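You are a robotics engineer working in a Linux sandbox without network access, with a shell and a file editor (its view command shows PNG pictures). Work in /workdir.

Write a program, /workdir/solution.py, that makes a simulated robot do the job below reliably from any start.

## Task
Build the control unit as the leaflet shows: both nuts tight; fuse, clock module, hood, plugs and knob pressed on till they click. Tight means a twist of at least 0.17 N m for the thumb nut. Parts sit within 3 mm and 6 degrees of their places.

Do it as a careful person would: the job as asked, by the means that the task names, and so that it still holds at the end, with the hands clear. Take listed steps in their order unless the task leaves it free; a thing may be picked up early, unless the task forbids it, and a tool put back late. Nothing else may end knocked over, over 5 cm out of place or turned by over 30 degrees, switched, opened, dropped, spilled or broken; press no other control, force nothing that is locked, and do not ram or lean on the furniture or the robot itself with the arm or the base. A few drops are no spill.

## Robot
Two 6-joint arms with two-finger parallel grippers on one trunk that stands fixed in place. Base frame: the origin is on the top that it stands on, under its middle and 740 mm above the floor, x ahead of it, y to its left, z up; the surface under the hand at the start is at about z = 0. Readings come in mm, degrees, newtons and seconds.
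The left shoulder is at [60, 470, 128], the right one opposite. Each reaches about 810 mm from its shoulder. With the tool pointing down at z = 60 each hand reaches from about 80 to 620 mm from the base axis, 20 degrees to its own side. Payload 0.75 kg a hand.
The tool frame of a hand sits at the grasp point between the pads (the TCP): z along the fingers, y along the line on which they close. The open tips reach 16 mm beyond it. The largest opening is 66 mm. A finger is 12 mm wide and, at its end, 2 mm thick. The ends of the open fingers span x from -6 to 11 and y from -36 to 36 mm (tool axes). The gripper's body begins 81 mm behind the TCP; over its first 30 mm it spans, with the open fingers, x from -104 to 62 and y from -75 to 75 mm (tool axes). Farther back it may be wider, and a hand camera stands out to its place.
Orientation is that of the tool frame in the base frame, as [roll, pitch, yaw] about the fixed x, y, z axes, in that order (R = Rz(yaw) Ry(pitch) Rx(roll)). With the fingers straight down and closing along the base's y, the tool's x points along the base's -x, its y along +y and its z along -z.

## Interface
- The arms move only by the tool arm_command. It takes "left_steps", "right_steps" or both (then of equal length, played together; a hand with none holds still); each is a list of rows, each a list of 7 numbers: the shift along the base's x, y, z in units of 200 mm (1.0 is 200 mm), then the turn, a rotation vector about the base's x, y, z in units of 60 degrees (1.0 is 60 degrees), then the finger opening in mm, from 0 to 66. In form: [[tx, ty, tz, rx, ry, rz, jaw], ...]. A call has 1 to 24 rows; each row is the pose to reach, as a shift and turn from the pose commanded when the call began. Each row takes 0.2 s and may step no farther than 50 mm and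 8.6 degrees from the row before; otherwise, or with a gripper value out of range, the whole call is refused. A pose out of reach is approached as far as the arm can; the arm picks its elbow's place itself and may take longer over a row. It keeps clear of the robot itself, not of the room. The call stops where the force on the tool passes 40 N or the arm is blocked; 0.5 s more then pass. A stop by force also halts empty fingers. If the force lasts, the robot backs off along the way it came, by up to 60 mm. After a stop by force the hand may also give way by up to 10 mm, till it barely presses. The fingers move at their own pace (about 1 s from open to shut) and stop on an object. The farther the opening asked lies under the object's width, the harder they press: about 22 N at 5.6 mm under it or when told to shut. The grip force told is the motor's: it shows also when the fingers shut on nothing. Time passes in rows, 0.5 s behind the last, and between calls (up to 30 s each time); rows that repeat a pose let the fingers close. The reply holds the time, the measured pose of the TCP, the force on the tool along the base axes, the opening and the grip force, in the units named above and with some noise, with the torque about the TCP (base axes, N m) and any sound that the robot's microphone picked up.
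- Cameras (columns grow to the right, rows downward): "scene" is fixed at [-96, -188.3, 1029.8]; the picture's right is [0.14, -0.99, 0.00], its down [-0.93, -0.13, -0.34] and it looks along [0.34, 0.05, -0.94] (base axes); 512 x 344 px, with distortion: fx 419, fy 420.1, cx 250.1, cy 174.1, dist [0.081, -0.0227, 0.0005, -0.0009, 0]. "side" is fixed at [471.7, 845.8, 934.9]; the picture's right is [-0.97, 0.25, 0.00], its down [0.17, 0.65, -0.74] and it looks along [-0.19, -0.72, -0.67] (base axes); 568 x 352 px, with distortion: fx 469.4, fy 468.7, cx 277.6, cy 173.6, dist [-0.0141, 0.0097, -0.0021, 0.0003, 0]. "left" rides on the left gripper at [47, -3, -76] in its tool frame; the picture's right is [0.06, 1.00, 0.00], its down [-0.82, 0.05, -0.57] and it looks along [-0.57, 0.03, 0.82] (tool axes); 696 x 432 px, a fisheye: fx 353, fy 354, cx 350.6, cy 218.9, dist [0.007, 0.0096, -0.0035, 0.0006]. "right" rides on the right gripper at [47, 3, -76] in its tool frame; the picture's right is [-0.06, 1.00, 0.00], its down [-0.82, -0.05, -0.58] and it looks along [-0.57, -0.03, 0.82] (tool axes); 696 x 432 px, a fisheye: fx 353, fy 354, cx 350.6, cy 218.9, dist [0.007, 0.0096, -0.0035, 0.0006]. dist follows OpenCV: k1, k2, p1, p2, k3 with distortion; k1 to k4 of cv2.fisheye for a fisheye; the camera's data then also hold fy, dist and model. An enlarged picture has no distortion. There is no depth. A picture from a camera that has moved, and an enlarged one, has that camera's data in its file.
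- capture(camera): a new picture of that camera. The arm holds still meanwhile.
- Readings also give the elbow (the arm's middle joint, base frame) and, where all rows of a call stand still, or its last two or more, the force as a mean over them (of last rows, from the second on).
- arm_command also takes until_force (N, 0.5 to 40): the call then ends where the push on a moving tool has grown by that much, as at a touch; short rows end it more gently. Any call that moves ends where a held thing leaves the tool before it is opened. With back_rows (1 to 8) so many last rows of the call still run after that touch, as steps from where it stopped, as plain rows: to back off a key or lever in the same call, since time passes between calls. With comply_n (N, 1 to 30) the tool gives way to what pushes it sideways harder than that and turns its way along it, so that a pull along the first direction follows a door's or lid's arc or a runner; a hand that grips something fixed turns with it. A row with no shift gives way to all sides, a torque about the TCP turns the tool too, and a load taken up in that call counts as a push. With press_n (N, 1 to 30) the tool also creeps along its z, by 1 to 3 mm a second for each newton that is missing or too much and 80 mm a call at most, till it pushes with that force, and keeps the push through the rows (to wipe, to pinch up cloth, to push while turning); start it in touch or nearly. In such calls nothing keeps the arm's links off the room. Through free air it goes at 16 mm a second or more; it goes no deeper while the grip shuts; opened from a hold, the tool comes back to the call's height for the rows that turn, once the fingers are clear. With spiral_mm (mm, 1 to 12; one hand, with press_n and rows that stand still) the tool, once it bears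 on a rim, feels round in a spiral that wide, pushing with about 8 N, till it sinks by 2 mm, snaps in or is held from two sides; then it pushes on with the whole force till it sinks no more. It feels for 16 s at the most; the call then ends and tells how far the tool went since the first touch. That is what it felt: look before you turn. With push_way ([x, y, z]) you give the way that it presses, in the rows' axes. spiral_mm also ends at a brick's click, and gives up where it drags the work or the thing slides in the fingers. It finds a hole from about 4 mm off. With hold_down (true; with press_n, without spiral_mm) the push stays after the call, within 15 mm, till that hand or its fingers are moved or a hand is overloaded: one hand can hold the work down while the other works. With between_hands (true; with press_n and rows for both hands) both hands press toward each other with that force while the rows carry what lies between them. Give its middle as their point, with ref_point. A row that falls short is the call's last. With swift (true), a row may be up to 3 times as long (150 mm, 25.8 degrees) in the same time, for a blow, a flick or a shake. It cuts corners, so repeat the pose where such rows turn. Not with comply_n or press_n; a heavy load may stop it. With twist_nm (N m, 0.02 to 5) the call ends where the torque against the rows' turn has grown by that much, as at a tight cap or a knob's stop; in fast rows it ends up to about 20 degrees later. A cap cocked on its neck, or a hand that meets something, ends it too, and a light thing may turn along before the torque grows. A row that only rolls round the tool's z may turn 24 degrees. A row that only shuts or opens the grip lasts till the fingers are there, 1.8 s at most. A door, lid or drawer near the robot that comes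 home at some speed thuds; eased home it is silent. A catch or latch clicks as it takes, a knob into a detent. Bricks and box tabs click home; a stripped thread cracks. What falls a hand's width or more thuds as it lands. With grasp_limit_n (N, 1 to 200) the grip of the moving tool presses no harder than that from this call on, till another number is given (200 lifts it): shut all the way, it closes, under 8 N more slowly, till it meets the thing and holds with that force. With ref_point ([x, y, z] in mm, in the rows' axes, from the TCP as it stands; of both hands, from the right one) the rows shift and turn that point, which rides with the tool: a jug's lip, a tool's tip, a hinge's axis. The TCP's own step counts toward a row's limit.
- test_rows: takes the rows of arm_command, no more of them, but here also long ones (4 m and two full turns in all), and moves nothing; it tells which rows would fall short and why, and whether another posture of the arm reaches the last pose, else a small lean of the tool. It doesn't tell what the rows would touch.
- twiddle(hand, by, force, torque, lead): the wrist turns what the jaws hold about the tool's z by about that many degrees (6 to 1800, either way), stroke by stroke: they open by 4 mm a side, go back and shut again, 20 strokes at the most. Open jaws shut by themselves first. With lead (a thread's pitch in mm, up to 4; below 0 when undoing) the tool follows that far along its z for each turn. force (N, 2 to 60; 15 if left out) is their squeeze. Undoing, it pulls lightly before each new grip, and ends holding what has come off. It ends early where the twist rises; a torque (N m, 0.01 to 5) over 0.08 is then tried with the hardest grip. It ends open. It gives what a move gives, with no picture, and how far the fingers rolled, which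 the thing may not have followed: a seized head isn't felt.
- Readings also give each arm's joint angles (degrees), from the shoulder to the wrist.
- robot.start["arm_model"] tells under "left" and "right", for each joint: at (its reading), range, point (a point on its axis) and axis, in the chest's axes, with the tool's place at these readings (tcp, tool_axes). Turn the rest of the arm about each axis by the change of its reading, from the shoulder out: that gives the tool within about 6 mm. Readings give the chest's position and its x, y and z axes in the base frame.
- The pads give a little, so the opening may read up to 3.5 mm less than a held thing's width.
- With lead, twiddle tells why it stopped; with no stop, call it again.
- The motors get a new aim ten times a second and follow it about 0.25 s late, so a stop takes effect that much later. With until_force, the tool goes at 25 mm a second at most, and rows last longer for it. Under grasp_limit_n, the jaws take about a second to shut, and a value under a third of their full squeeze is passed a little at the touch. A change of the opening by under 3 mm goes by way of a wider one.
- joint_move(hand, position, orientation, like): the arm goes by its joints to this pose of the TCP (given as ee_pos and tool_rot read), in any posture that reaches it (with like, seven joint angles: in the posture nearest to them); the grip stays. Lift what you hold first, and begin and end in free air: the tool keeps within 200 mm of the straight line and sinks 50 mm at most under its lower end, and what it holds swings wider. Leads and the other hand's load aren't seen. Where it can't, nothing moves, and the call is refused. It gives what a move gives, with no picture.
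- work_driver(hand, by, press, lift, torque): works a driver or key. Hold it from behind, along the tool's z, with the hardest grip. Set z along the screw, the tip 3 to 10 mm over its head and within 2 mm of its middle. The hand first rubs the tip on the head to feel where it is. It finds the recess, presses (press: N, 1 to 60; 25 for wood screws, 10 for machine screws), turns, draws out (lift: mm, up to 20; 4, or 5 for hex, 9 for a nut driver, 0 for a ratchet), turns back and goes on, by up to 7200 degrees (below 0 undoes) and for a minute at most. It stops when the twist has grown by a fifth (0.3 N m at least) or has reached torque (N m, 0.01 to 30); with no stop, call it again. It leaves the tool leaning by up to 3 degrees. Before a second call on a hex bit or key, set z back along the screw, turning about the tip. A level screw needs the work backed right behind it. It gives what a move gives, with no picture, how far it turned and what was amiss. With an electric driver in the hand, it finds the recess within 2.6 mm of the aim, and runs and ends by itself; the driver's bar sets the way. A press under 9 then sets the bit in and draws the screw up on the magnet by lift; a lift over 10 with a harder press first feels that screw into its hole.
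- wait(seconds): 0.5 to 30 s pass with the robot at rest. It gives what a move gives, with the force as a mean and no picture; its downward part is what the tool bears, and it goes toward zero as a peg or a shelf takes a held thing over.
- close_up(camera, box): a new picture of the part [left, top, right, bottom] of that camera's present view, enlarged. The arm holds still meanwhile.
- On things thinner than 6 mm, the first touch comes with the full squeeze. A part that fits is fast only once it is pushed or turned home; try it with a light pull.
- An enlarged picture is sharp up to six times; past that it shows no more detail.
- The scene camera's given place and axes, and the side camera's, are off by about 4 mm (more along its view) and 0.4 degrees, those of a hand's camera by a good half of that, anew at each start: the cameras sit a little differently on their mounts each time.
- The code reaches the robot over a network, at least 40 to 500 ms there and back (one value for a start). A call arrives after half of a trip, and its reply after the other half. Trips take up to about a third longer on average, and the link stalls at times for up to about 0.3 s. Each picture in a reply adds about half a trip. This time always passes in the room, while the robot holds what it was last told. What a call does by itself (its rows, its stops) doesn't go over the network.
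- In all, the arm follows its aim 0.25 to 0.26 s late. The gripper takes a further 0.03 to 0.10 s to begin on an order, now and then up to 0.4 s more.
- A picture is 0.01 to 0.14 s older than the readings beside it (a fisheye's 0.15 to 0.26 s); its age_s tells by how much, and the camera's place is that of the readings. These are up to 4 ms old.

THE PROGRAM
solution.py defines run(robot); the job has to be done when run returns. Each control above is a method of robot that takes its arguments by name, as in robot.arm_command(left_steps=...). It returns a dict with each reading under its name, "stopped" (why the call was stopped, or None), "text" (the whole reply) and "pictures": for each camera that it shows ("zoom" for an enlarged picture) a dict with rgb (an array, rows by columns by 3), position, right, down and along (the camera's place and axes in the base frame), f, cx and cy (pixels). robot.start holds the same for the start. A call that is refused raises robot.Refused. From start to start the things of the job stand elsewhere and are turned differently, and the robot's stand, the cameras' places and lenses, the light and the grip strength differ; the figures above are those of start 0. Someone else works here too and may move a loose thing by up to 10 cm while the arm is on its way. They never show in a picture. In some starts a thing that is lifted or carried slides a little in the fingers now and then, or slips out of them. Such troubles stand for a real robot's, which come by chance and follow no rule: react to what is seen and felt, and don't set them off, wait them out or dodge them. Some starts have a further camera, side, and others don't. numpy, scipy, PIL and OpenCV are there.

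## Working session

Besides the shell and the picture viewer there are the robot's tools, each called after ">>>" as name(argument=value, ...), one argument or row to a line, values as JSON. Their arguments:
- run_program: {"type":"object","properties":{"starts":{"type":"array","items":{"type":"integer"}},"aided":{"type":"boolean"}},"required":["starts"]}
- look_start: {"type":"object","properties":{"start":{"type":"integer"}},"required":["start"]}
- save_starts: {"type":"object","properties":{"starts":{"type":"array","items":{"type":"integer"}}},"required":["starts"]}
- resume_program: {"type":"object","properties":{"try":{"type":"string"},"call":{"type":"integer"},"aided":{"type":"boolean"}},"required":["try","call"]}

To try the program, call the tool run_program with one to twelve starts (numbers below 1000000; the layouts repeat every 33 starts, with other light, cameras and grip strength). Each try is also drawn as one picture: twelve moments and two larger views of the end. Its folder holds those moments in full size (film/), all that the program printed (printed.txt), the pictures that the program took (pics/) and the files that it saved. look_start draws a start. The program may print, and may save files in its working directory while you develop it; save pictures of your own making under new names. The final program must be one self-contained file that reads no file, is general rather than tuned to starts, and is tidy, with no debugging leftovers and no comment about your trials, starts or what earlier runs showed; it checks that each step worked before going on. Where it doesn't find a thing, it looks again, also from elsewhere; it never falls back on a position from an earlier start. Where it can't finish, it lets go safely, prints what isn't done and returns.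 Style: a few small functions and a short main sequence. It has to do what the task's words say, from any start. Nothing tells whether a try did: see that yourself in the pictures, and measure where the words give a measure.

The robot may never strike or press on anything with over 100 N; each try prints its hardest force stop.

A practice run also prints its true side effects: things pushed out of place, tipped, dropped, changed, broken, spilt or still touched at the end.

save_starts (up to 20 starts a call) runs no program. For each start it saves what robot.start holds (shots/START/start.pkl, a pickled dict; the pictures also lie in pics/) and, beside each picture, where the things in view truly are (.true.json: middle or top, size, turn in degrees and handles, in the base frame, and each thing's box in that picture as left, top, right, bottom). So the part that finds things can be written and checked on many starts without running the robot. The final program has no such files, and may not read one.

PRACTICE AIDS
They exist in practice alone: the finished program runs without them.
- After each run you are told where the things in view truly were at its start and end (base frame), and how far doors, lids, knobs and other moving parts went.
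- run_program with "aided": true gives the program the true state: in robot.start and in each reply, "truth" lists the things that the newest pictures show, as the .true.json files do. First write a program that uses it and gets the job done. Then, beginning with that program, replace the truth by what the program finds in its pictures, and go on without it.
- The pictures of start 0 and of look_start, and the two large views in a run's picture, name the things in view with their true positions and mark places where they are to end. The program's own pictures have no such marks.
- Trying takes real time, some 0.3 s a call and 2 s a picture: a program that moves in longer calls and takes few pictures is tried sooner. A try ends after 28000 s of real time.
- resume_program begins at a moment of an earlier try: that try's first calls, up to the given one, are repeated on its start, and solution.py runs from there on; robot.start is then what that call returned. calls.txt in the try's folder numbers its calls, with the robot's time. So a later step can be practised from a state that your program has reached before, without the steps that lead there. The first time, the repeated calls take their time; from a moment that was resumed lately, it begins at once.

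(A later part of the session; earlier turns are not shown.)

```bash
cd /workdir; cat > dev/mont.py <<'EOF'
import sys,cv2,numpy as np
def mont(ims,cols,out='/workdir/pics/m1.png',w=None,labels=None):
    ims=[cv2.imread(i) if isinstance(i,str) else i for i in ims]
    if w: ims=[cv2.resize(i,(w,int(round(w*i.shape[0]/i.shape[1]))),interpolation=cv2.INTER_AREA if i.shape[1]>w else cv2.INTER_CUBIC) for i in ims]
    H=max(i.shape[0] for i in ims);W=max(i.shape[1] for i in ims)
    ims=[np.pad(i,((0,H-i.shape[0]),(0,W-i.shape[1]),(0,0))) for i in ims]
    if labels:
        for i,l in zip(ims,labels): cv2.putText(i,str(l),(4,16),0,0.5,(0,0,0),3); cv2.putText(i,str(l),(4,16),0,0.5,(0,255,255),1)
    while len(ims)%cols: ims.append(np.zeros_like(ims[0]))
    cv2.imwrite(out,np.vstack([np.hstack(ims[i:i+cols]) for i in range(0,len(ims),cols)]))
if __name__=='__main__':
    cols=int(sys.argv[1]); w=int(sys.argv[2]); fs=sys.argv[3:]
    mont(fs,cols,w=w,labels=[f.split('/')[-1][:-4] for f in fs])
EOF
python3 dev/mont.py 2 696 $(ls runs/004_start12/pics/*right.png | sed -n '2,5p')
```

```text
(no output)
```

View /workdir/pics/m1.png

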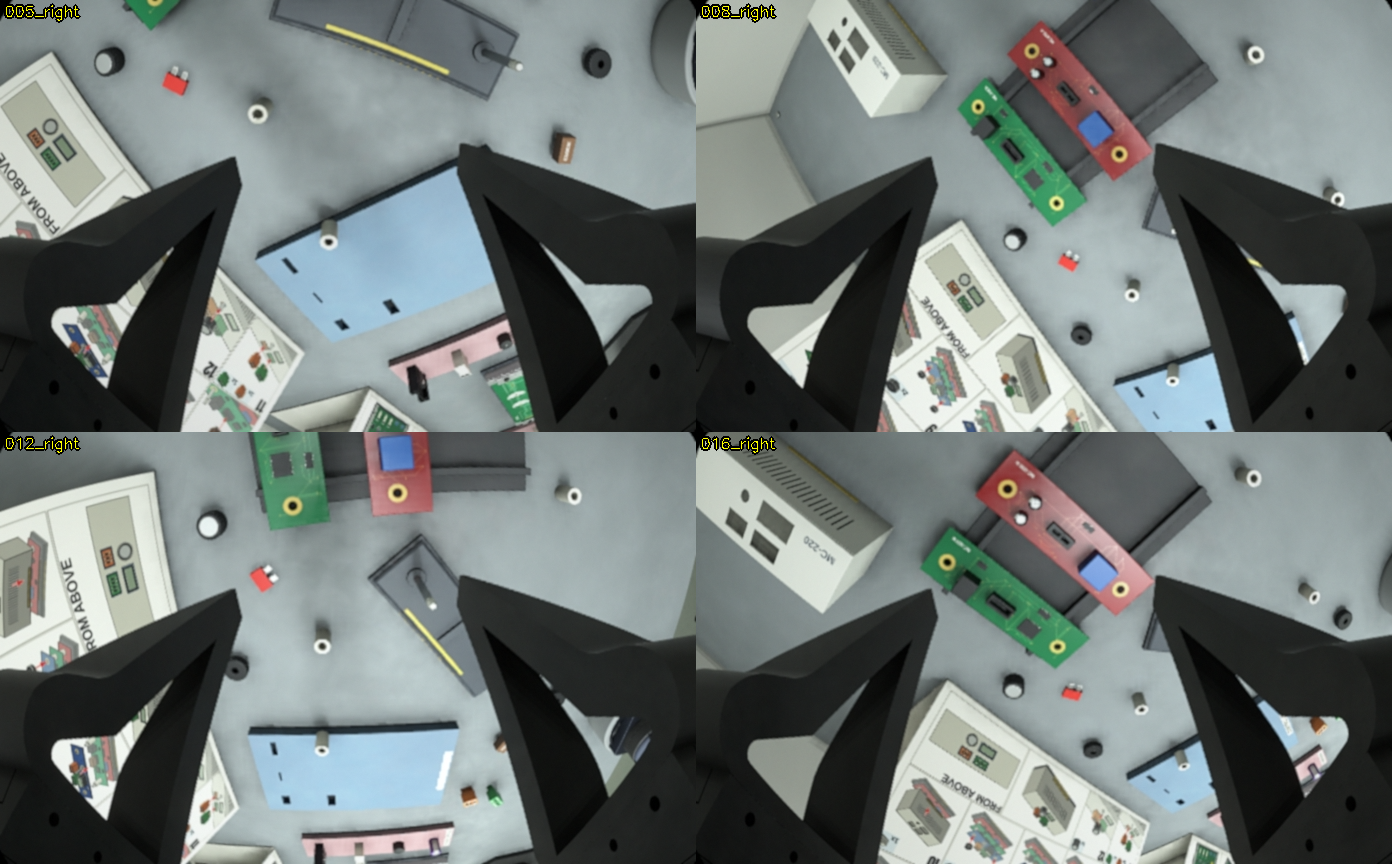

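```bash
cd /workdir; cat > dev/ba.py <<'EOF'
import pickle,sys,cv2,numpy as np
from scipy.spatial.transform import Rotation as Rot
import scipy.sparse as sp, scipy.sparse.linalg as spl
def rays(p,uv):
    uv=np.asarray(uv,float)
    x=(uv[:,0]-p['cx'])/p['f']; y=(uv[:,1]-p['cy'])/p.get('fy',p['f'])
    if p.get('model')=='fisheye':
        td=np.hypot(x,y); t=td.copy(); k=p['dist']
        for _ in range(8): t=td/(1+k[0]*t**2+k[1]*t**4+k[2]*t**6+k[3]*t**8)
        s=np.sin(t)/np.maximum(td,1e-9)
        return np.c_[x*s,y*s,np.cos(t)]
    d=np.c_[x,y,np.ones_like(x)]; return d/np.linalg.norm(d,axis=1)[:,None]
def camR(p):
    return Rot.from_matrix(np.c_[p['right'],p['down'],p['along']]).as_matrix()
def tracks(pics):
    med=np.max([cv2.cvtColor(p['rgb'],cv2.COLOR_RGB2GRAY) for p in pics],0)
    mask=cv2.erode((cv2.GaussianBlur(med,(0,0),1.5)>85).astype(np.uint8),np.ones((9,9)))
    sift=cv2.SIFT_create(contrastThreshold=0.02,enable_precise_upscale=True)
    F=[]
    for p in pics:
        k,d=sift.detectAndCompute(cv2.cvtColor(p['rgb'],cv2.COLOR_RGB2GRAY),mask)
        keep=[i for i,q in enumerate(k) if q.size<12]
        F.append((rays(p,[k[i].pt for i in keep]),d[keep]))
    bf=cv2.BFMatcher(); pairs=[]
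    for i in range(len(pics)):
        for j in range(i):
            m=[(a.queryIdx,a.trainIdx) for a,b in bf.knnMatch(F[i][1],F[j][1],k=2) if a.distance<0.7*b.distance]
            if len(m)<15: continue
            m=np.array(m); a=F[i][0][m[:,0]];b=F[j][0][m[:,1]]
            E,inl=cv2.findEssentialMat(a[:,:2]/a[:,2:],b[:,:2]/b[:,2:],np.eye(3),cv2.RANSAC,0.999,1.0/353)
            if inl is None or inl.sum()<15: continue
            pairs+= [((i,u),(j,v)) for u,v in m[inl.ravel()>0]]
    par={}
    def find(a):
        while par.setdefault(a,a)!=a: a=par[a]
        return a
    for a,b in pairs: par[find(a)]=find(b)
    T={}
    for a in list(par): T.setdefault(find(a),[]).append(a)
    obs=[];n=0
    for t in T.values():
        if len(t)>=3 and len({c for c,_ in t})==len(t):
            obs+=[(c,n,*F[c][0][u]) for c,u in t]; n+=1
    return np.array(obs),n
def skew(v):
    S=np.zeros(v.shape[:-1]+(3,3)); S[...,0,1]=-v[...,2];S[...,0,2]=v[...,1];S[...,1,0]=v[...,2];S[...,1,2]=-v[...,0];S[...,2,0]=-v[...,1];S[...,2,1]=v[...,0]; return S
def solve(pics):
    obs,n=tracks(pics); c=obs[:,0].astype(int);k=obs[:,1].astype(int);d=obs[:,2:]
    R0=np.array([camR(p) for p in pics]);C0=np.array([p['position'] for p in pics]); R=R0.copy();C=C0.copy(); m=len(pics)
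    w=np.einsum('nij,nj->ni',R[c],d); A=np.eye(3)-w[:,:,None]*w[:,None,:]
    AA=np.zeros((n,3,3));bb=np.zeros((n,3)); np.add.at(AA,k,A);np.add.at(bb,k,np.einsum('nij,nj->ni',A,C[c]))
    P=np.linalg.solve(AA+1e-3*np.diag([0,0,1])+1e-9*np.eye(3),bb[...,None])[...,0]
    for it in range(40):
        sc=max(0.5,20*0.75**it)
        w=np.einsum('nij,nj->ni',R[c],d); v=P[k]-C[c]; L=np.linalg.norm(v,axis=1); u=v/L[:,None]
        r=(u-w)*353; e=np.linalg.norm(r,axis=1); wt=1/np.sqrt(1+(e/sc)**2)/0.3
        Ju=(np.eye(3)-u[:,:,None]*u[:,None,:])/L[:,None,None]*353
        J=np.concatenate([-Ju,skew(w)*353,Ju],2)*wt[:,None,None]
        cols=np.c_[6*c[:,None]+np.arange(6),6*m+3*k[:,None]+np.arange(3)]
        Js=sp.csr_matrix((J.ravel(),(np.repeat(np.arange(3*len(c)),9),np.repeat(cols,3,0).ravel())),shape=(3*len(c),6*m+3*n))
        pw=np.r_[np.tile([1/15]*3+[1/0.1]*3,m),np.full(3*n,1/300)]**2
        pr=np.r_[np.c_[C-C0,Rot.from_matrix(R@R0.transpose(0,2,1)).as_rotvec()].ravel(),np.zeros(3*n)]
        H=(Js.T@Js+sp.diags(pw)).tocsc(); g=Js.T@(r*wt[:,None]).ravel()+pw*pr
        B=H[:6*m,6*m:]; D=H[6*m:,6*m:].tobsr((3,3)); Di=sp.bsr_matrix((np.linalg.inv(D.data),D.indices,D.indptr))
        S=(H[:6*m,:6*m]-B@Di@B.T).toarray(); dc=-np.linalg.solve(S,g[:6*m]-B@(Di@g[6*m:])); dp=-Di@(g[6*m:]+B.T@dc)
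        dc=dc.reshape(m,6); C+=dc[:,:3]; R=Rot.from_rotvec(dc[:,3:]).as_matrix()@R; P+=dp.reshape(n,3)
    good=np.bincount(c[e<1],minlength=m)
    print('points',n,'obs',len(c),'median err',np.median(e),'inl',good)
    return R,C,P,good,(c,k,d,e)
if __name__=='__main__':
    for f in sys.argv[1:]:
        log,pics=pickle.load(open(f+'/log.pkl','rb'))
        R,C,P,good,obs=solve(pics)
        pickle.dump((R,C,P,good,obs,[{k:v for k,v in p.items() if k!='rgb'} for p in pics],log),open(f+'/ba.pkl','wb'))
EOF
time python3 dev/ba.py runs/004_start*
python3 - <<'EOF'
import pickle,sys,numpy as np
sys.path.insert(0,'/workdir/dev')
from ba import *
np.set_printoptions(precision=1,suppress=True,linewidth=200)
R,C,P,good,obs,pics,log=pickle.load(open('/workdir/runs/004_start12/ba.pkl','rb'))
for i,p in enumerate(pics[:20]):
    print(good[i],np.array(p['r']['right_joint angles']),C[i]-p['position'],Rot.from_matrix(R[i]@camR(p).T).as_rotvec(degrees=True))
EOF
```

```text
points 1251 obs 6825 median err 0.21959208915176506 inl [135 168 156 247  51 294 279 137 146 231 123  82  99  67 129 128 135  72
 100  30  65 256 142 160 317 280 109 283 219 209 159 164  92 228 265 375]
points 1572 obs 9102 median err 0.22184236024080828 inl [264 255 216 334 101 360 335 187 240 321 115  96 126 107 172 161 246  82
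 127  84 139 313 131 281 458 276 115 372 316 223 146 289 112 324 305 442]
points 1644 obs 9436 median err 0.22327440607135474 inl [283 195 276 321 111 432 322 174 230 371 181  95 110 129 169 147 228 129
 190  81 141 419 208 198 451 323 113 355 254 251 240 276 108 285 338 433]
points 1398 obs 8034 median err 0.21312877584485634 inl [249 210 254 256  88 323 283 169 212 314 124 147 112  61 171 123 271  87
 113  71 107 315 153 192 400 263  73 300 290 191 149 240  87 300 281 295]
264 [56.4 15.4  0.  79.   0.7 86.3 -6.2] [-2.4 -0.9  1.6] [-0.1 -0.1 -0.3]
255 [ 56.6  -1.6   0.   92.5 -17.3 105.2   1.2] [-0.4 -0.7  0. ] [ 0.1 -0.7 -0.6]
216 [ 42.3   4.1   0.   90.6  -1.8  88.7 -48.1] [-0.1 -0.9  0.2] [-0.2  0.1 -0.4]
334 [ 28.8 -17.6   0.  112.4   0.6  85.5 -20.8] [ 1.1 -0.  -1.9] [-0.2  0.3 -0.3]
101 [ 54.4  24.1   0.   69.4   5.2 120.5   8.8] [-1.6  0.5  2.1] [-0.7 -0.7  0. ]
360 [36.5  8.5  0.  84.4 16.8 79.1 18.4] [-1.6  1.7  0.2] [-0.2  0.6  0. ]
335 [ 26.4 -16.1   0.  107.3   0.9  89.4 -28.1] [ 1.1 -0.2 -2. ] [-0.1  0.4 -0.3]
187 [54.2 23.5  0.  69.  -0.2 98.8 -4.3] [-2.3  0.1  2.4] [-0.3 -0.3 -0.4]
240 [ 58.1  -4.8   0.   92.5   0.1  94.7 -12.8] [ 0.2 -3.   1.2] [-0.2 -0.  -0.4]
321 [ 41.7  -4.1   0.   97.6  -5.2  74.5 -64.1] [-0.4 -1.5 -1.3] [ 0.2  0.2 -0.4]
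115 [ 47.5  28.7   0.   50.9  -7.7 125.5 -19.3] [-2.5  0.3  1.4] [-0.4 -0.5 -0.5]
96 [ 52.6 -19.    0.  110.7 -25.1 103.1 -63.8] [ 1.6 -2.3  0.1] [ 0.1 -0.8 -0.7]
126 [ 35.5 -11.9   0.  113.5   0.4  79.3 -94.4] [ 2.4 -1.6 -1.3] [-0.2  0.3 -0.2]
107 [ 50.9  31.6   0.   53.7  -1.5 117.7 -37.8] [-2.4 -0.9  2.7] [-0.4 -0.5 -0.3]
172 [  28.1   -3.3    0.    97.5   -8.4   85.9 -101.4] [ 2.2 -0.6 -1.4] [-0.1  0.2 -0.5]
161 [  20.7  -15.     0.   105.7    0.5   91.  -109.3] [ 3.  -2.  -2.5] [-0.2  0.5 -0.4]
246 [ 56.   37.1   0.   38.2 -16.8 124.  -45.7] [-4.3 -1.4  2.5] [ 0.  -0.7 -0.8]
82 [ 58.7   3.    0.   97.6   1.7  75.5 -71. ] [ 0.7 -3.   1.8] [-0.2  0.2 -0.2]
127 [ 53.7   1.4   0.   97.7   0.9  82.7 -62.3] [ 0.4 -2.6  1. ] [-0.2  0.  -0.3]
84 [ 48.7 -11.7   0.  108.8  -3.2 101.2 -12. ] [ 1.8 -1.2  0.1] [-0.4 -0.3 -0.3]
real	7m45.834s
user	8m44.430s
sys	0m4.212s
```

```bash
cd /workdir; cat > dev/kin.py <<'EOF'
import pickle,sys,numpy as np
from scipy.spatial.transform import Rotation as Rot
from scipy.optimize import least_squares
IDX=[0,1,3,4,5,6]
class Kin:
    def __init__(s,start,h):
        m=start['arm_model'][h]; s.at=np.array(m['at'])[IDX]; s.pt=np.array(m['point'])[IDX]+start['chest position']; s.ax=np.array(m['axis'])[IDX]
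        s.ax/=np.linalg.norm(s.ax,axis=1)[:,None]
        s.tcp=np.array(m['tcp'])+start['chest position']; s.R=Rot.from_matrix(np.array(m['tool_axes']).T).as_matrix()
    def fk(s,q):
        q=np.atleast_2d(q); n=len(q); R=np.tile(np.eye(3),(n,1,1)); t=np.zeros((n,3)); A=[];P=[]
        for j in range(6):
            A.append(R@s.ax[j]); P.append(R@s.pt[j]+t)
            Q=Rot.from_rotvec(np.outer(q[:,j]-s.at[j],s.ax[j]),degrees=True).as_matrix()
            t=t+np.einsum('nij,nj->ni',R,s.pt[j]-Q@s.pt[j]); R=R@Q
        return R@s.tcp+t,R@s.R,np.stack(A,1),np.stack(P,1)
    def ik(s,p,R,q):
        q=np.array(q,float)
        for i in range(10):
            p0,R0,A,P=s.fk(q); e=np.r_[p-p0[0],Rot.from_matrix(R@R0[0].T).as_rotvec()]
            J=np.r_[np.cross(A[0],p0[0]-P[0]).T,A[0].T]; q+=np.degrees(np.linalg.solve(J,e))
        return q
    def torque(s,q):
        p,R,A,P=s.fk(q)
        coms=[(1,(P[:,1]+P[:,2])/2,0.8),(2,(P[:,2]+P[:,3])/2,0.35),(3,(P[:,3]+P[:,4])/2,0.4),(4,(P[:,4]+P[:,5])/2,0.12),(5,p+R@np.array([-10,0,-110.]),0.6)]
        T=np.zeros((len(p),6))
        for k,c,m in coms:
            for j in range(k+1): T[:,j]+=np.einsum('ni,ni->n',A[:,j],np.cross(c-P[:,j],[0,0,-9.81*m]))/1000
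        return T
EOF
cat > dev/fit1.py <<'EOF'
import sys; sys.path.insert(0,'/workdir/dev')
from kin import *
from ba import camR
np.set_printoptions(precision=2,suppress=True,linewidth=200)
for run in ('1','3','8','12'):
    R,C,P,good,obs,pics,log=pickle.load(open(f'/workdir/runs/004_start{run}/ba.pkl','rb'))
    K=Kin(log[0][2],'right'); h='right'
    tp=np.array([p['r'][h+'_ee_pos'] for p in pics]); tR=Rot.from_euler('xyz',[p['r'][h+'_tool_rot'] for p in pics],degrees=True).as_matrix()
    q=np.array([p['r'][h+'_joint angles'] for p in pics])[:,IDX]
    fp,fR,_,_=K.fk(q); print(run,'fk-vs-reading',np.abs(fp-tp).max(0))
    C0=np.array([p['position'] for p in pics]);R0=np.array([camR(p) for p in pics])
    mt=np.einsum('nji,nj->ni',tR,C0-tp); mR=Rot.from_matrix(tR.transpose(0,2,1)@R0).mean().as_matrix(); print('mount',mt.mean(0),mt.std(0)); mt=mt.mean(0)
    q=np.array([K.ik(C0[i]-R0[i]@mR.T@mt,R0[i]@mR.T,q[i]) for i in range(len(q))])
    T=K.torque(q); dirn=np.sign(np.diff(np.r_[q[:1],q],axis=0))
    def model(x,feat):
        dq=x[13:19]+sum(x[19+6*i:25+6*i]*f for i,f in enumerate(feat))
        p,Rr,_,_=K.fk(q+dq); c=p+Rr@(mt+x[7:10]); Rc=Rr@Rot.from_rotvec(x[10:13],degrees=True).as_matrix()@mR
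        G=Rot.from_rotvec(x[3:6],degrees=True).as_matrix()
        return np.c_[(C-C.mean(0))@G.T*(1+x[6]/100)+C.mean(0)+x[:3]-c,Rot.from_matrix(G@R@Rc.transpose(0,2,1)).as_rotvec(degrees=True)]
    for name,feat in (('off',[]),('off+flex',[T]),('off+flex+sgn',[T,np.tanh(T/0.05)]),('off+flex+dir',[T,dirn]),('off+flex+gain',[T,(q-q.mean(0))/57])):
        n=19+6*len(feat); sig=np.r_[[30]*3,[10]*3,5,[2]*3,[0.3]*3,[3]*6,[3]*(6*len(feat))]
        r=least_squares(lambda x:np.r_[(model(x,feat)/np.array([.3]*3+[.06]*3)).ravel(),x/sig],np.zeros(n),loss='soft_l1')
        e=model(r.x,feat); print(name,'rms',e.std(0),'gauge',r.x[:7],'mount',r.x[7:13]); print('    ',r.x[13:].reshape(-1,6).tolist().__repr__() if 0 else r.x[13:].reshape(-1,6))
EOF
time python3 dev/fit1.py
```

```text
1 fk-vs-reading [0.58 0.59 0.53]
mount [ 46.4    3.03 -75.9 ] [0.28 0.59 0.2 ]
off rms [0.31 0.35 0.29 0.07 0.07 0.02] gauge [ 1.81  0.18  0.33  0.22  1.42 -1.51 -0.03] mount [-1.52  0.03 -3.66  0.02 -0.    0.01]
     [[-0.82  0.36  0.25  1.4   0.28  0.88]]
off+flex rms [0.31 0.35 0.29 0.07 0.07 0.02] gauge [ 1.18  0.85  0.68  0.24  1.4  -1.35 -0.03] mount [-1.51  0.03 -3.86  0.02 -0.    0.01]
     [[-0.65  0.35  0.08  1.4   0.28  0.88]
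 [-0.   -0.    0.05 -0.19 -0.19  0.29]]
off+flex+sgn rms [0.32 0.35 0.29 0.07 0.06 0.02] gauge [ 1.06  0.99  0.7   0.24  1.4  -1.31 -0.04] mount [-1.51  0.03 -3.86  0.02 -0.    0.01]
     [[-0.62  0.17  0.04  1.4   0.28  0.88]
 [ 0.   -0.    0.05 -0.43 -0.12  0.04]
 [ 0.    0.17  0.04  0.03 -0.01  0.02]]
off+flex+dir rms [0.3  0.35 0.28 0.07 0.07 0.02] gauge [ 1.29  0.69  0.68  0.24  1.4  -1.38 -0.06] mount [-1.52  0.04 -3.88  0.02 -0.01  0.01]
     [[-0.69  0.34  0.06  1.39  0.27  0.88]
 [-0.    0.    0.06 -0.2  -0.15  0.34]
 [-0.   -0.01 -0.01 -0.    0.    0.  ]]
off+flex+gain rms [0.31 0.35 0.28 0.07 0.06 0.02] gauge [ 1.07  0.62  1.33  0.25  1.38 -1.35 -0.12] mount [-1.53  0.   -4.16  0.03 -0.01  0.01]
     [[-0.66 -0.16  0.61  1.4   0.3   0.88]
 [ 0.    0.09 -0.1  -0.08 -0.4   0.69]
 [ 0.01 -0.55 -0.11  0.09 -0.17  0.01]]
3 fk-vs-reading [0.7  0.45 0.69]
mount [ 47.41   2.   -75.79] [0.65 0.53 0.25]
off rms [0.31 0.24 0.35 0.05 0.05 0.04] gauge [ 2.93  4.31 -3.95  2.08  1.67  4.3   0.1 ] mount [-1.07  2.16 -0.12 -0.09  0.22 -0.06]
     [[-0.36  0.53 -0.06  2.76 -1.19 -6.55]]
off+flex rms [0.31 0.24 0.34 0.04 0.04 0.03] gauge [ 2.65  4.56 -3.54  2.09  1.65  4.36  0.12] mount [-1.07  2.16 -0.43 -0.09  0.21 -0.06]
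     [[-0.28  0.48 -0.34  2.75 -1.21 -6.54]
 [ 0.    0.01  0.08 -0.12 -0.41  0.61]]
off+flex+sgn rms [0.31 0.24 0.34 0.04 0.04 0.03] gauge [ 2.7   4.5  -3.5   2.09  1.65  4.35  0.12] mount [-1.07  2.16 -0.44 -0.09  0.22 -0.06]
     [[-0.3   0.24 -0.17  2.75 -1.2  -6.54]
 [-0.    0.01  0.08 -0.16 -0.32  0.09]
 [-0.    0.24 -0.17  0.   -0.01  0.04]]
off+flex+dir rms [0.31 0.24 0.33 0.04 0.04 0.03] gauge [ 2.62  4.65 -3.56  2.09  1.65  4.38  0.1 ] mount [-1.07  2.17 -0.47 -0.09  0.21 -0.06]
     [[-0.27  0.5  -0.37  2.75 -1.22 -6.54]
 [-0.    0.    0.09 -0.09 -0.39  0.72]
 [-0.01 -0.   -0.01  0.    0.    0.  ]]
off+flex+gain rms [0.32 0.24 0.33 0.04 0.04 0.03] gauge [ 2.59  4.74 -3.19  2.09  1.65  4.39  0.12] mount [-1.08  2.15 -0.6  -0.08  0.21 -0.06]
     [[-0.25  0.17 -0.09  2.75 -1.17 -6.54]
 [-0.    0.07 -0.    0.07 -0.57  1.4 ]
 [-0.03 -0.33  0.01  0.13 -0.08  0.02]]
8 fk-vs-reading [0.45 0.49 0.58]
mount [ 46.4    3.04 -75.92] [0.26 0.66 0.27]
off rms [0.28 0.22 0.24 0.04 0.06 0.03] gauge [ 3.87 -3.85 -3.51 -1.81 -1.53  1.73  0.48] mount [-0.72  0.48  3.46  0.12 -0.2  -0.03]
     [[ 0.24  0.19 -0.06 -3.    0.32 -2.03]]
off+flex rms [0.28 0.22 0.22 0.04 0.06 0.03] gauge [ 3.94 -3.74 -3.41 -1.81 -1.55  1.75  0.5 ] mount [-0.72  0.47  3.28  0.12 -0.2  -0.03]
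     [[ 0.25  0.21 -0.51 -3.01  0.29 -2.04]
 [ 0.    0.    0.13 -0.05 -0.29 -0.22]]
off+flex+sgn rms [0.29 0.22 0.21 0.04 0.06 0.03] gauge [ 3.78 -3.58 -3.4  -1.8  -1.55  1.79  0.49] mount [-0.72  0.47  3.28  0.13 -0.19 -0.03]
     [[ 0.29  0.1  -0.26 -3.    0.28 -2.04]
 [-0.    0.    0.13 -0.14 -0.14  0.05]
 [ 0.    0.1  -0.26  0.01 -0.03 -0.02]]
off+flex+dir rms [0.28 0.21 0.21 0.04 0.06 0.03] gauge [ 4.17 -3.97 -3.47 -1.82 -1.55  1.7   0.49] mount [-0.72  0.48  3.26  0.12 -0.2  -0.03]
     [[ 0.19  0.21 -0.55 -3.02  0.28 -2.04]
 [-0.    0.    0.14 -0.02 -0.3  -0.09]
 [-0.   -0.01 -0.01  0.   -0.   -0.01]]
off+flex+gain rms [0.28 0.22 0.22 0.04 0.06 0.03] gauge [ 3.66 -3.71 -3.14 -1.81 -1.56  1.8   0.46] mount [-0.72  0.46  3.26  0.13 -0.19 -0.03]
     [[ 0.29  0.17 -0.48 -3.01  0.3  -2.05]
 [ 0.   -0.    0.12  0.01 -0.59 -0.15]
 [ 0.03 -0.04 -0.07  0.04 -0.17 -0.  ]]
12 fk-vs-reading [0.58 0.56 0.61]
mount [ 46.6    3.76 -76.02] [0.76 0.66 0.22]
off rms [0.26 0.21 0.29 0.05 0.07 0.02] gauge [-0.63 -2.93  5.   -0.79 -0.21 -1.5   0.5 ] mount [ 1.64  1.44 -1.61 -0.02 -0.05 -0.01]
     [[-0.37 -0.03 -0.48 -0.8   1.14  1.52]]
off+flex rms [0.25 0.21 0.29 0.05 0.06 0.02] gauge [-1.55 -1.95  5.34 -0.78 -0.25 -1.25  0.5 ] mount [ 1.66  1.44 -1.85 -0.02 -0.05 -0.01]
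     [[-0.13 -0.04 -0.48 -0.81  1.13  1.52]
 [-0.   -0.   -0.   -0.18 -0.2  -0.19]]
off+flex+sgn rms [0.25 0.21 0.29 0.05 0.06 0.02] gauge [-1.38 -2.1   5.35 -0.78 -0.25 -1.28  0.5 ] mount [ 1.65  1.45 -1.85 -0.02 -0.06 -0.01]
     [[-0.17 -0.02 -0.24 -0.8   1.12  1.51]
 [ 0.   -0.    0.   -0.58 -0.27  0.03]
 [ 0.   -0.02 -0.24  0.05  0.01 -0.02]]
off+flex+dir rms [0.25 0.21 0.28 0.05 0.06 0.02] gauge [-1.61 -1.85  5.31 -0.79 -0.25 -1.22  0.5 ] mount [ 1.67  1.45 -1.87 -0.02 -0.05 -0.01]
     [[-0.1  -0.02 -0.5  -0.81  1.12  1.51]
 [-0.   -0.    0.01 -0.3  -0.25 -0.09]
 [-0.    0.   -0.   -0.01 -0.01 -0.  ]]
off+flex+gain rms [0.25 0.21 0.29 0.04 0.06 0.02] gauge [-1.01 -2.38  5.6  -0.81 -0.24 -1.37  0.59] mount [ 1.77  1.43 -2.04 -0.02 -0.03 -0.01]
     [[-0.25 -0.53  0.02 -0.82  1.14  1.52]
 [-0.    0.11 -0.16 -0.59 -0.53  0.44]
 [-0.   -0.51  0.07 -0.22 -0.19  0.01]]
real	0m12.158s
user	0m11.767s
sys	0m0.237s
```

```bash
cd /workdir; cat > dev/fit2.py <<'EOF'
import sys; sys.path.insert(0,'/workdir/dev')
from kin import *
from ba import camR
np.set_printoptions(precision=2,suppress=True,linewidth=200)
for run in ('1','3','8','12'):
    R,C,P,good,obs,pics,log=pickle.load(open(f'/workdir/runs/004_start{run}/ba.pkl','rb'))
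    h='right'
    tp=np.array([p['r'][h+'_ee_pos'] for p in pics]); tR=Rot.from_euler('xyz',[p['r'][h+'_tool_rot'] for p in pics],degrees=True).as_matrix()
    C0=np.array([p['position'] for p in pics]);R0=np.array([camR(p) for p in pics])
    A=np.concatenate([tR,np.tile(np.eye(3),(len(tR),1,1))],2).reshape(-1,6); s=np.linalg.lstsq(A,(C0-tp).ravel(),rcond=None)[0]
    print(run,s,((C0-tp).ravel()-A@s).reshape(-1,3).std(0))
    M=Rot.from_matrix(tR.transpose(0,2,1)@R0); print((M*M.mean().inv()).as_rotvec(degrees=True).std(0), M.mean().as_matrix().T.ravel())
    mt=np.einsum('nji,nj->ni',tR,C0-tp)
    if run=='12':
        for i in range(12): print(mt[i],pics[i]['r'][h+'_joint angles'],pics[i]['r'][h+'_contact_force'])
    # commanded minus measured joint angles
    K=Kin(log[0][2],h)
    s0=log[0][2]; print(s0['arm_model'][h]['at'], s0['chest position'])
EOF
python3 dev/fit2.py; python3 - <<'EOF'
import pickle,numpy as np
from scipy.spatial.transform import Rotation as Rot
np.set_printoptions(precision=2,suppress=True,linewidth=200)
for i in range(8):
    s=pickle.load(open(f'/workdir/shots/{i}/start.pkl','rb'))
    for h in ('left','right'):
        p=s['pictures'][h]; R=Rot.from_euler('xyz',s[h+'_tool_rot'],degrees=True).as_matrix()
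        print(i,h,R.T@(p['position']-s[h+'_ee_pos']),R.T@p['along'],p['f'],p['fy'],p['cx'],p['cy'],p['dist'],s['arm_model'][h]['point'][0],s[h+'_ee_pos'])
EOF
```

```text
1 [ 47.     2.85 -75.73   0.33   0.84   0.08] [0.17 0.12 0.15]
[0.07 0.04 0.03] [-0.06  1.    0.   -0.82 -0.05 -0.57 -0.57 -0.03  0.82]
[36.78, -6.87, 0.0, 78.99, 0.01, 109.02, 36.56] [-0.1, 0.0, 128.0]
3 [ 47.05   2.79 -75.81   0.55  -1.06   0.05] [0.18 0.18 0.13]
[0.04 0.05 0.04] [-0.06  1.    0.   -0.82 -0.05 -0.57 -0.57 -0.04  0.82]
[39.01, 1.17, 0.0, 82.61, 0.04, 97.49, 39.28] [-0.1, -0.0, 128.0]
8 [ 47.05   2.82 -75.66   0.35   0.95   0.16] [0.17 0.17 0.17]
[0.03 0.03 0.03] [-0.06  1.    0.   -0.82 -0.05 -0.57 -0.57 -0.03  0.82]
[28.01, -19.96, 0.0, 98.34, 0.14, 102.52, 27.87] [0.0, -0.0, 127.9]
12 [ 47.05   2.83 -75.79  -0.6    1.31   0.15] [0.17 0.17 0.11]
[0.03 0.03 0.03] [-0.06  1.   -0.   -0.82 -0.05 -0.57 -0.57 -0.03  0.82]
[ 46.2    4.08 -76.  ] [56.4, 15.4, 0.0, 79.0, 0.7, 86.3, -6.2] [-3.1, -6.2, -1.7]
[ 46.63   3.93 -76.41] [56.6, -1.6, 0.0, 92.5, -17.3, 105.2, 1.2] [2.7, 4.2, 1.9]
[ 45.92   3.66 -76.08] [42.3, 4.1, 0.0, 90.6, -1.8, 88.7, -48.1] [-3.9, -4.6, -1.7]
[ 46.36   3.94 -76.06] [28.8, -17.6, 0.0, 112.4, 0.6, 85.5, -20.8] [2.8, 1.4, 0.4]
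[ 46.78   3.72 -76.17] [54.4, 24.1, 0.0, 69.4, 5.2, 120.5, 8.8] [-4.6, -5.8, -2.1]
[ 47.31   4.2  -75.53] [36.5, 8.5, 0.0, 84.4, 16.8, 79.1, 18.4] [5.6, 4.4, 1.6]
[ 46.23   4.03 -76.04] [26.4, -16.1, 0.0, 107.3, 0.9, 89.4, -28.1] [3.7, 3.0, 1.9]
[ 46.25   4.24 -75.87] [54.2, 23.5, 0.0, 69.0, -0.2, 98.8, -4.3] [-2.3, -3.9, -0.9]
[ 46.35   4.12 -75.86] [58.1, -4.8, 0.0, 92.5, 0.1, 94.7, -12.8] [3.0, 4.3, 1.7]
[ 45.78   2.98 -75.92] [41.7, -4.1, 0.0, 97.6, -5.2, 74.5, -64.1] [-0.6, 1.3, 2.8]
[ 46.18   4.13 -76.46] [47.5, 28.7, 0.0, 50.9, -7.7, 125.5, -19.3] [-5.5, -6.8, -4.2]
[ 45.72   2.9  -76.48] [52.6, -19.0, 0.0, 110.7, -25.1, 103.1, -63.8] [2.7, 3.6, 1.2]
[27.61, -10.45, 0.0, 83.99, 0.02, 107.54, 27.51] [0.1, -0.1, 128.0]
0 left [ 46.76  -3.43 -75.8 ] [-0.57  0.03  0.82] 353.0 354.0 350.6 218.9 [ 0.01  0.01 -0.    0.  ] [60.0, 470.0, -48.0] [288.0, 3.6, 217.9]
0 right [ 46.12   2.28 -75.62] [-0.57 -0.04  0.82] 353.0 354.0 350.6 218.9 [ 0.01  0.01 -0.    0.  ] [60.0, -470.0, -48.0] [348.6, -380.9, 263.7]
1 left [ 46.86  -2.64 -75.59] [-0.57  0.03  0.82] 353.0 354.0 350.6 218.9 [ 0.01  0.01 -0.    0.  ] [60.0, 470.0, -48.0] [287.9, 9.9, 218.3]
1 right [ 46.69   3.63 -76.13] [-0.57 -0.04  0.82] 353.0 354.0 350.6 218.9 [ 0.01  0.01 -0.    0.  ] [60.0, -470.0, -48.0] [304.1, -287.6, 325.3]
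2 left [ 46.8   -2.24 -75.7 ] [-0.57  0.03  0.82] 353.0 354.0 350.6 218.9 [ 0.01  0.01 -0.    0.  ] [60.0, 470.0, -48.0] [286.5, 35.0, 266.8]
2 right [ 47.64   3.78 -75.9 ] [-0.57 -0.04  0.82] 353.0 354.0 350.6 218.9 [ 0.01  0.01 -0.    0.  ] [60.0, -470.0, -48.0] [278.6, -217.8, 294.2]
3 left [ 47.07  -3.59 -75.75] [-0.57  0.03  0.82] 353.0 354.0 350.6 218.9 [ 0.01  0.01 -0.    0.  ] [60.0, 470.0, -48.0] [345.9, 65.9, 217.5]
3 right [ 46.34   1.41 -75.83] [-0.57 -0.04  0.82] 353.0 354.0 350.6 218.9 [ 0.01  0.01 -0.    0.  ] [60.0, -470.0, -48.0] [339.3, -243.4, 259.4]
4 left [ 47.46  -2.78 -75.57] [-0.57  0.03  0.82] 353.0 354.0 350.6 218.9 [ 0.01  0.01 -0.    0.  ] [60.0, 470.0, -48.0] [287.6, -5.1, 217.2]
4 right [ 48.32   2.67 -75.68] [-0.57 -0.03  0.82] 353.0 354.0 350.6 218.9 [ 0.01  0.01 -0.    0.  ] [60.0, -470.0, -48.0] [368.8, -373.2, 283.5]
5 left [ 46.55  -3.31 -75.8 ] [-0.57  0.03  0.82] 353.0 354.0 350.6 218.9 [ 0.01  0.01 -0.    0.  ] [60.0, 470.0, -48.0] [287.3, 1.9, 218.0]
5 right [ 46.51   2.47 -75.47] [-0.57 -0.04  0.82] 353.0 354.0 350.6 218.9 [ 0.01  0.01 -0.    0.  ] [60.0, -470.0, -48.0] [294.8, -297.7, 344.6]
6 left [ 47.23  -3.17 -75.62] [-0.58  0.03  0.82] 353.0 354.0 350.6 218.9 [ 0.01  0.01 -0.    0.  ] [60.0, 470.0, -48.0] [349.4, 45.5, 216.8]
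6 right [ 45.98   2.18 -75.72] [-0.57 -0.03  0.82] 353.0 354.0 350.6 218.9 [ 0.01  0.01 -0.    0.  ] [60.0, -470.0, -48.0] [344.4, -236.3, 247.8]
7 left [ 46.76  -3.56 -75.76] [-0.58  0.03  0.82] 353.0 354.0 350.6 218.9 [ 0.01  0.01 -0.    0.  ] [60.0, 470.0, -48.0] [338.7, 96.0, 218.7]
7 right [ 46.38   2.08 -75.92] [-0.58 -0.04  0.82] 353.0 354.0 350.6 218.9 [ 0.01  0.01 -0.    0.  ] [60.0, -470.0, -48.0] [357.1, -216.6, 220.3]
```

```bash
cd /workdir; cat > dev/fit3.py <<'EOF'
import sys; sys.path.insert(0,'/workdir/dev')
from kin import *
np.set_printoptions(precision=2,suppress=True,linewidth=200)
for run in ('1','3','8','12'):
    R,C,P,good,obs,pics,log=pickle.load(open(f'/workdir/runs/004_start{run}/ba.pkl','rb'))
    h='right'; s0=log[0][2]; K=Kin(s0,h)
    rd=lambda r:(np.array(r[h+'_ee_pos']),Rot.from_euler('xyz',r[h+'_tool_rot'],degrees=True).as_matrix(),np.array(r[h+'_joint angles'])[IDX])
    cp,cR,q=rd(s0); D=[]
    for i,(n,kw,r) in enumerate(log):
        if n=='arm_command' and h+'_steps' in kw:
            rows=np.array(kw[h+'_steps']); prev=rows[-2] if len(rows)>1 else np.zeros(7)
            pp,pR=cp+prev[:3]*200,Rot.from_rotvec(prev[3:6]*60,degrees=True).as_matrix()@cR
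            cp,cR=cp+rows[-1,:3]*200,Rot.from_rotvec(rows[-1,3:6]*60,degrees=True).as_matrix()@cR
            D.append((cp,cR,pp,pR,rd(r),rd(log[i+1][2]) if log[i+1][0]=='wait' else rd(r)))
    def res(x,show=False):
        dR=Rot.from_rotvec(x[3:6],degrees=True).as_matrix(); E=[];S=[];Q=[];E0=[]
        for cp,cR,pp,pR,r0,r1 in D:
            qm=K.ik(*r1); qc=K.ik(cp+x[:3],cR@dR,qm); qp=K.ik(pp+x[:3],pR@dR,qm); E.append(qm-qc);S.append(qc-qp);Q.append(qm); E0.append(K.ik(*r0)-qm)
        return np.array(E),np.array(S),K.torque(np.array(Q)),np.array(E0)
    x=np.zeros(6)
    def f(x,show=False):
        E,S,T,E0=res(x); out=[]
        for j in range(6):
            A=np.c_[np.tanh(S[:,j]/0.3),T[:,j]]; c=np.linalg.lstsq(A,E[:,j],rcond=None)[0]; e=E[:,j]-A@c; out.append(e)
            if show: print(' joint',j,'dead,sag',c,'res',e.std().round(3),'med',np.median(abs(e)).round(3),'creep',E0[:,j].std().round(3),'T',T[:,j].mean().round(2))
        return np.concatenate(out)
    e=f(x); J=np.array([(f(x+np.eye(6)[i]*.1)-e)/.1 for i in range(6)]).T; x-=np.linalg.lstsq(J,e,rcond=None)[0]
    print(run,x); f(x,True)
EOF
time python3 dev/fit3.py
```

```text
1 [-0.71 -1.02  4.74 -0.27 -1.23 -0.55]
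 joint 0 dead,sag [-0.17  0.  ] res 0.257 med 0.142 creep 0.033 T 0.0
 joint 1 dead,sag [-0.47  0.15] res 0.322 med 0.179 creep 0.148 T 4.72
 joint 2 dead,sag [-0.51  0.18] res 0.403 med 0.233 creep 0.26 T 3.4
 joint 3 dead,sag [-0.1   0.54] res 0.242 med 0.176 creep 0.127 T 0.01
 joint 4 dead,sag [-0.11  1.49] res 0.389 med 0.262 creep 0.183 T -0.03
 joint 5 dead,sag [-0.22 -6.01] res 0.441 med 0.264 creep 0.127 T -0.0
3 [-1.72 -2.63  5.76 -0.36 -1.35 -0.39]
 joint 0 dead,sag [-0.27  0.  ] res 0.35 med 0.275 creep 0.052 T 0.0
 joint 1 dead,sag [-0.55  0.22] res 0.418 med 0.324 creep 0.159 T 4.72
 joint 2 dead,sag [-0.39  0.04] res 0.543 med 0.35 creep 0.267 T 3.4
 joint 3 dead,sag [-0.1   0.19] res 0.24 med 0.207 creep 0.151 T 0.0
 joint 4 dead,sag [-0.05  0.77] res 0.541 med 0.372 creep 0.209 T -0.03
 joint 5 dead,sag [-0.36 -1.33] res 0.508 med 0.374 creep 0.173 T -0.0
8 [-0.77 -1.16  2.74 -0.2  -1.   -0.24]
 joint 0 dead,sag [-0.16  0.  ] res 0.163 med 0.108 creep 0.061 T 0.0
 joint 1 dead,sag [-0.51  0.17] res 0.309 med 0.267 creep 0.182 T 4.74
 joint 2 dead,sag [-0.42  0.1 ] res 0.452 med 0.33 creep 0.309 T 3.39
 joint 3 dead,sag [-0.04  1.01] res 0.2 med 0.17 creep 0.15 T 0.01
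 joint 4 dead,sag [-0.05  1.24] res 0.405 med 0.31 creep 0.225 T -0.03
 joint 5 dead,sag [-0.24  0.17] res 0.25 med 0.161 creep 0.174 T -0.0
12 [-1.21 -0.76  4.33 -0.54 -0.79  0.04]
 joint 0 dead,sag [-0.18  0.  ] res 0.177 med 0.125 creep 0.056 T 0.0
 joint 1 dead,sag [-0.52  0.16] res 0.33 med 0.202 creep 0.145 T 4.74
 joint 2 dead,sag [-0.48  0.13] res 0.353 med 0.15 creep 0.237 T 3.39
 joint 3 dead,sag [-0.1   0.88] res 0.117 med 0.088 creep 0.114 T 0.0
 joint 4 dead,sag [-0.12  1.  ] res 0.252 med 0.174 creep 0.178 T -0.03
 joint 5 dead,sag [-0.23  5.08] res 0.167 med 0.091 creep 0.152 T -0.0
real	0m20.140s
user	0m20.183s
sys	0m0.100s
```

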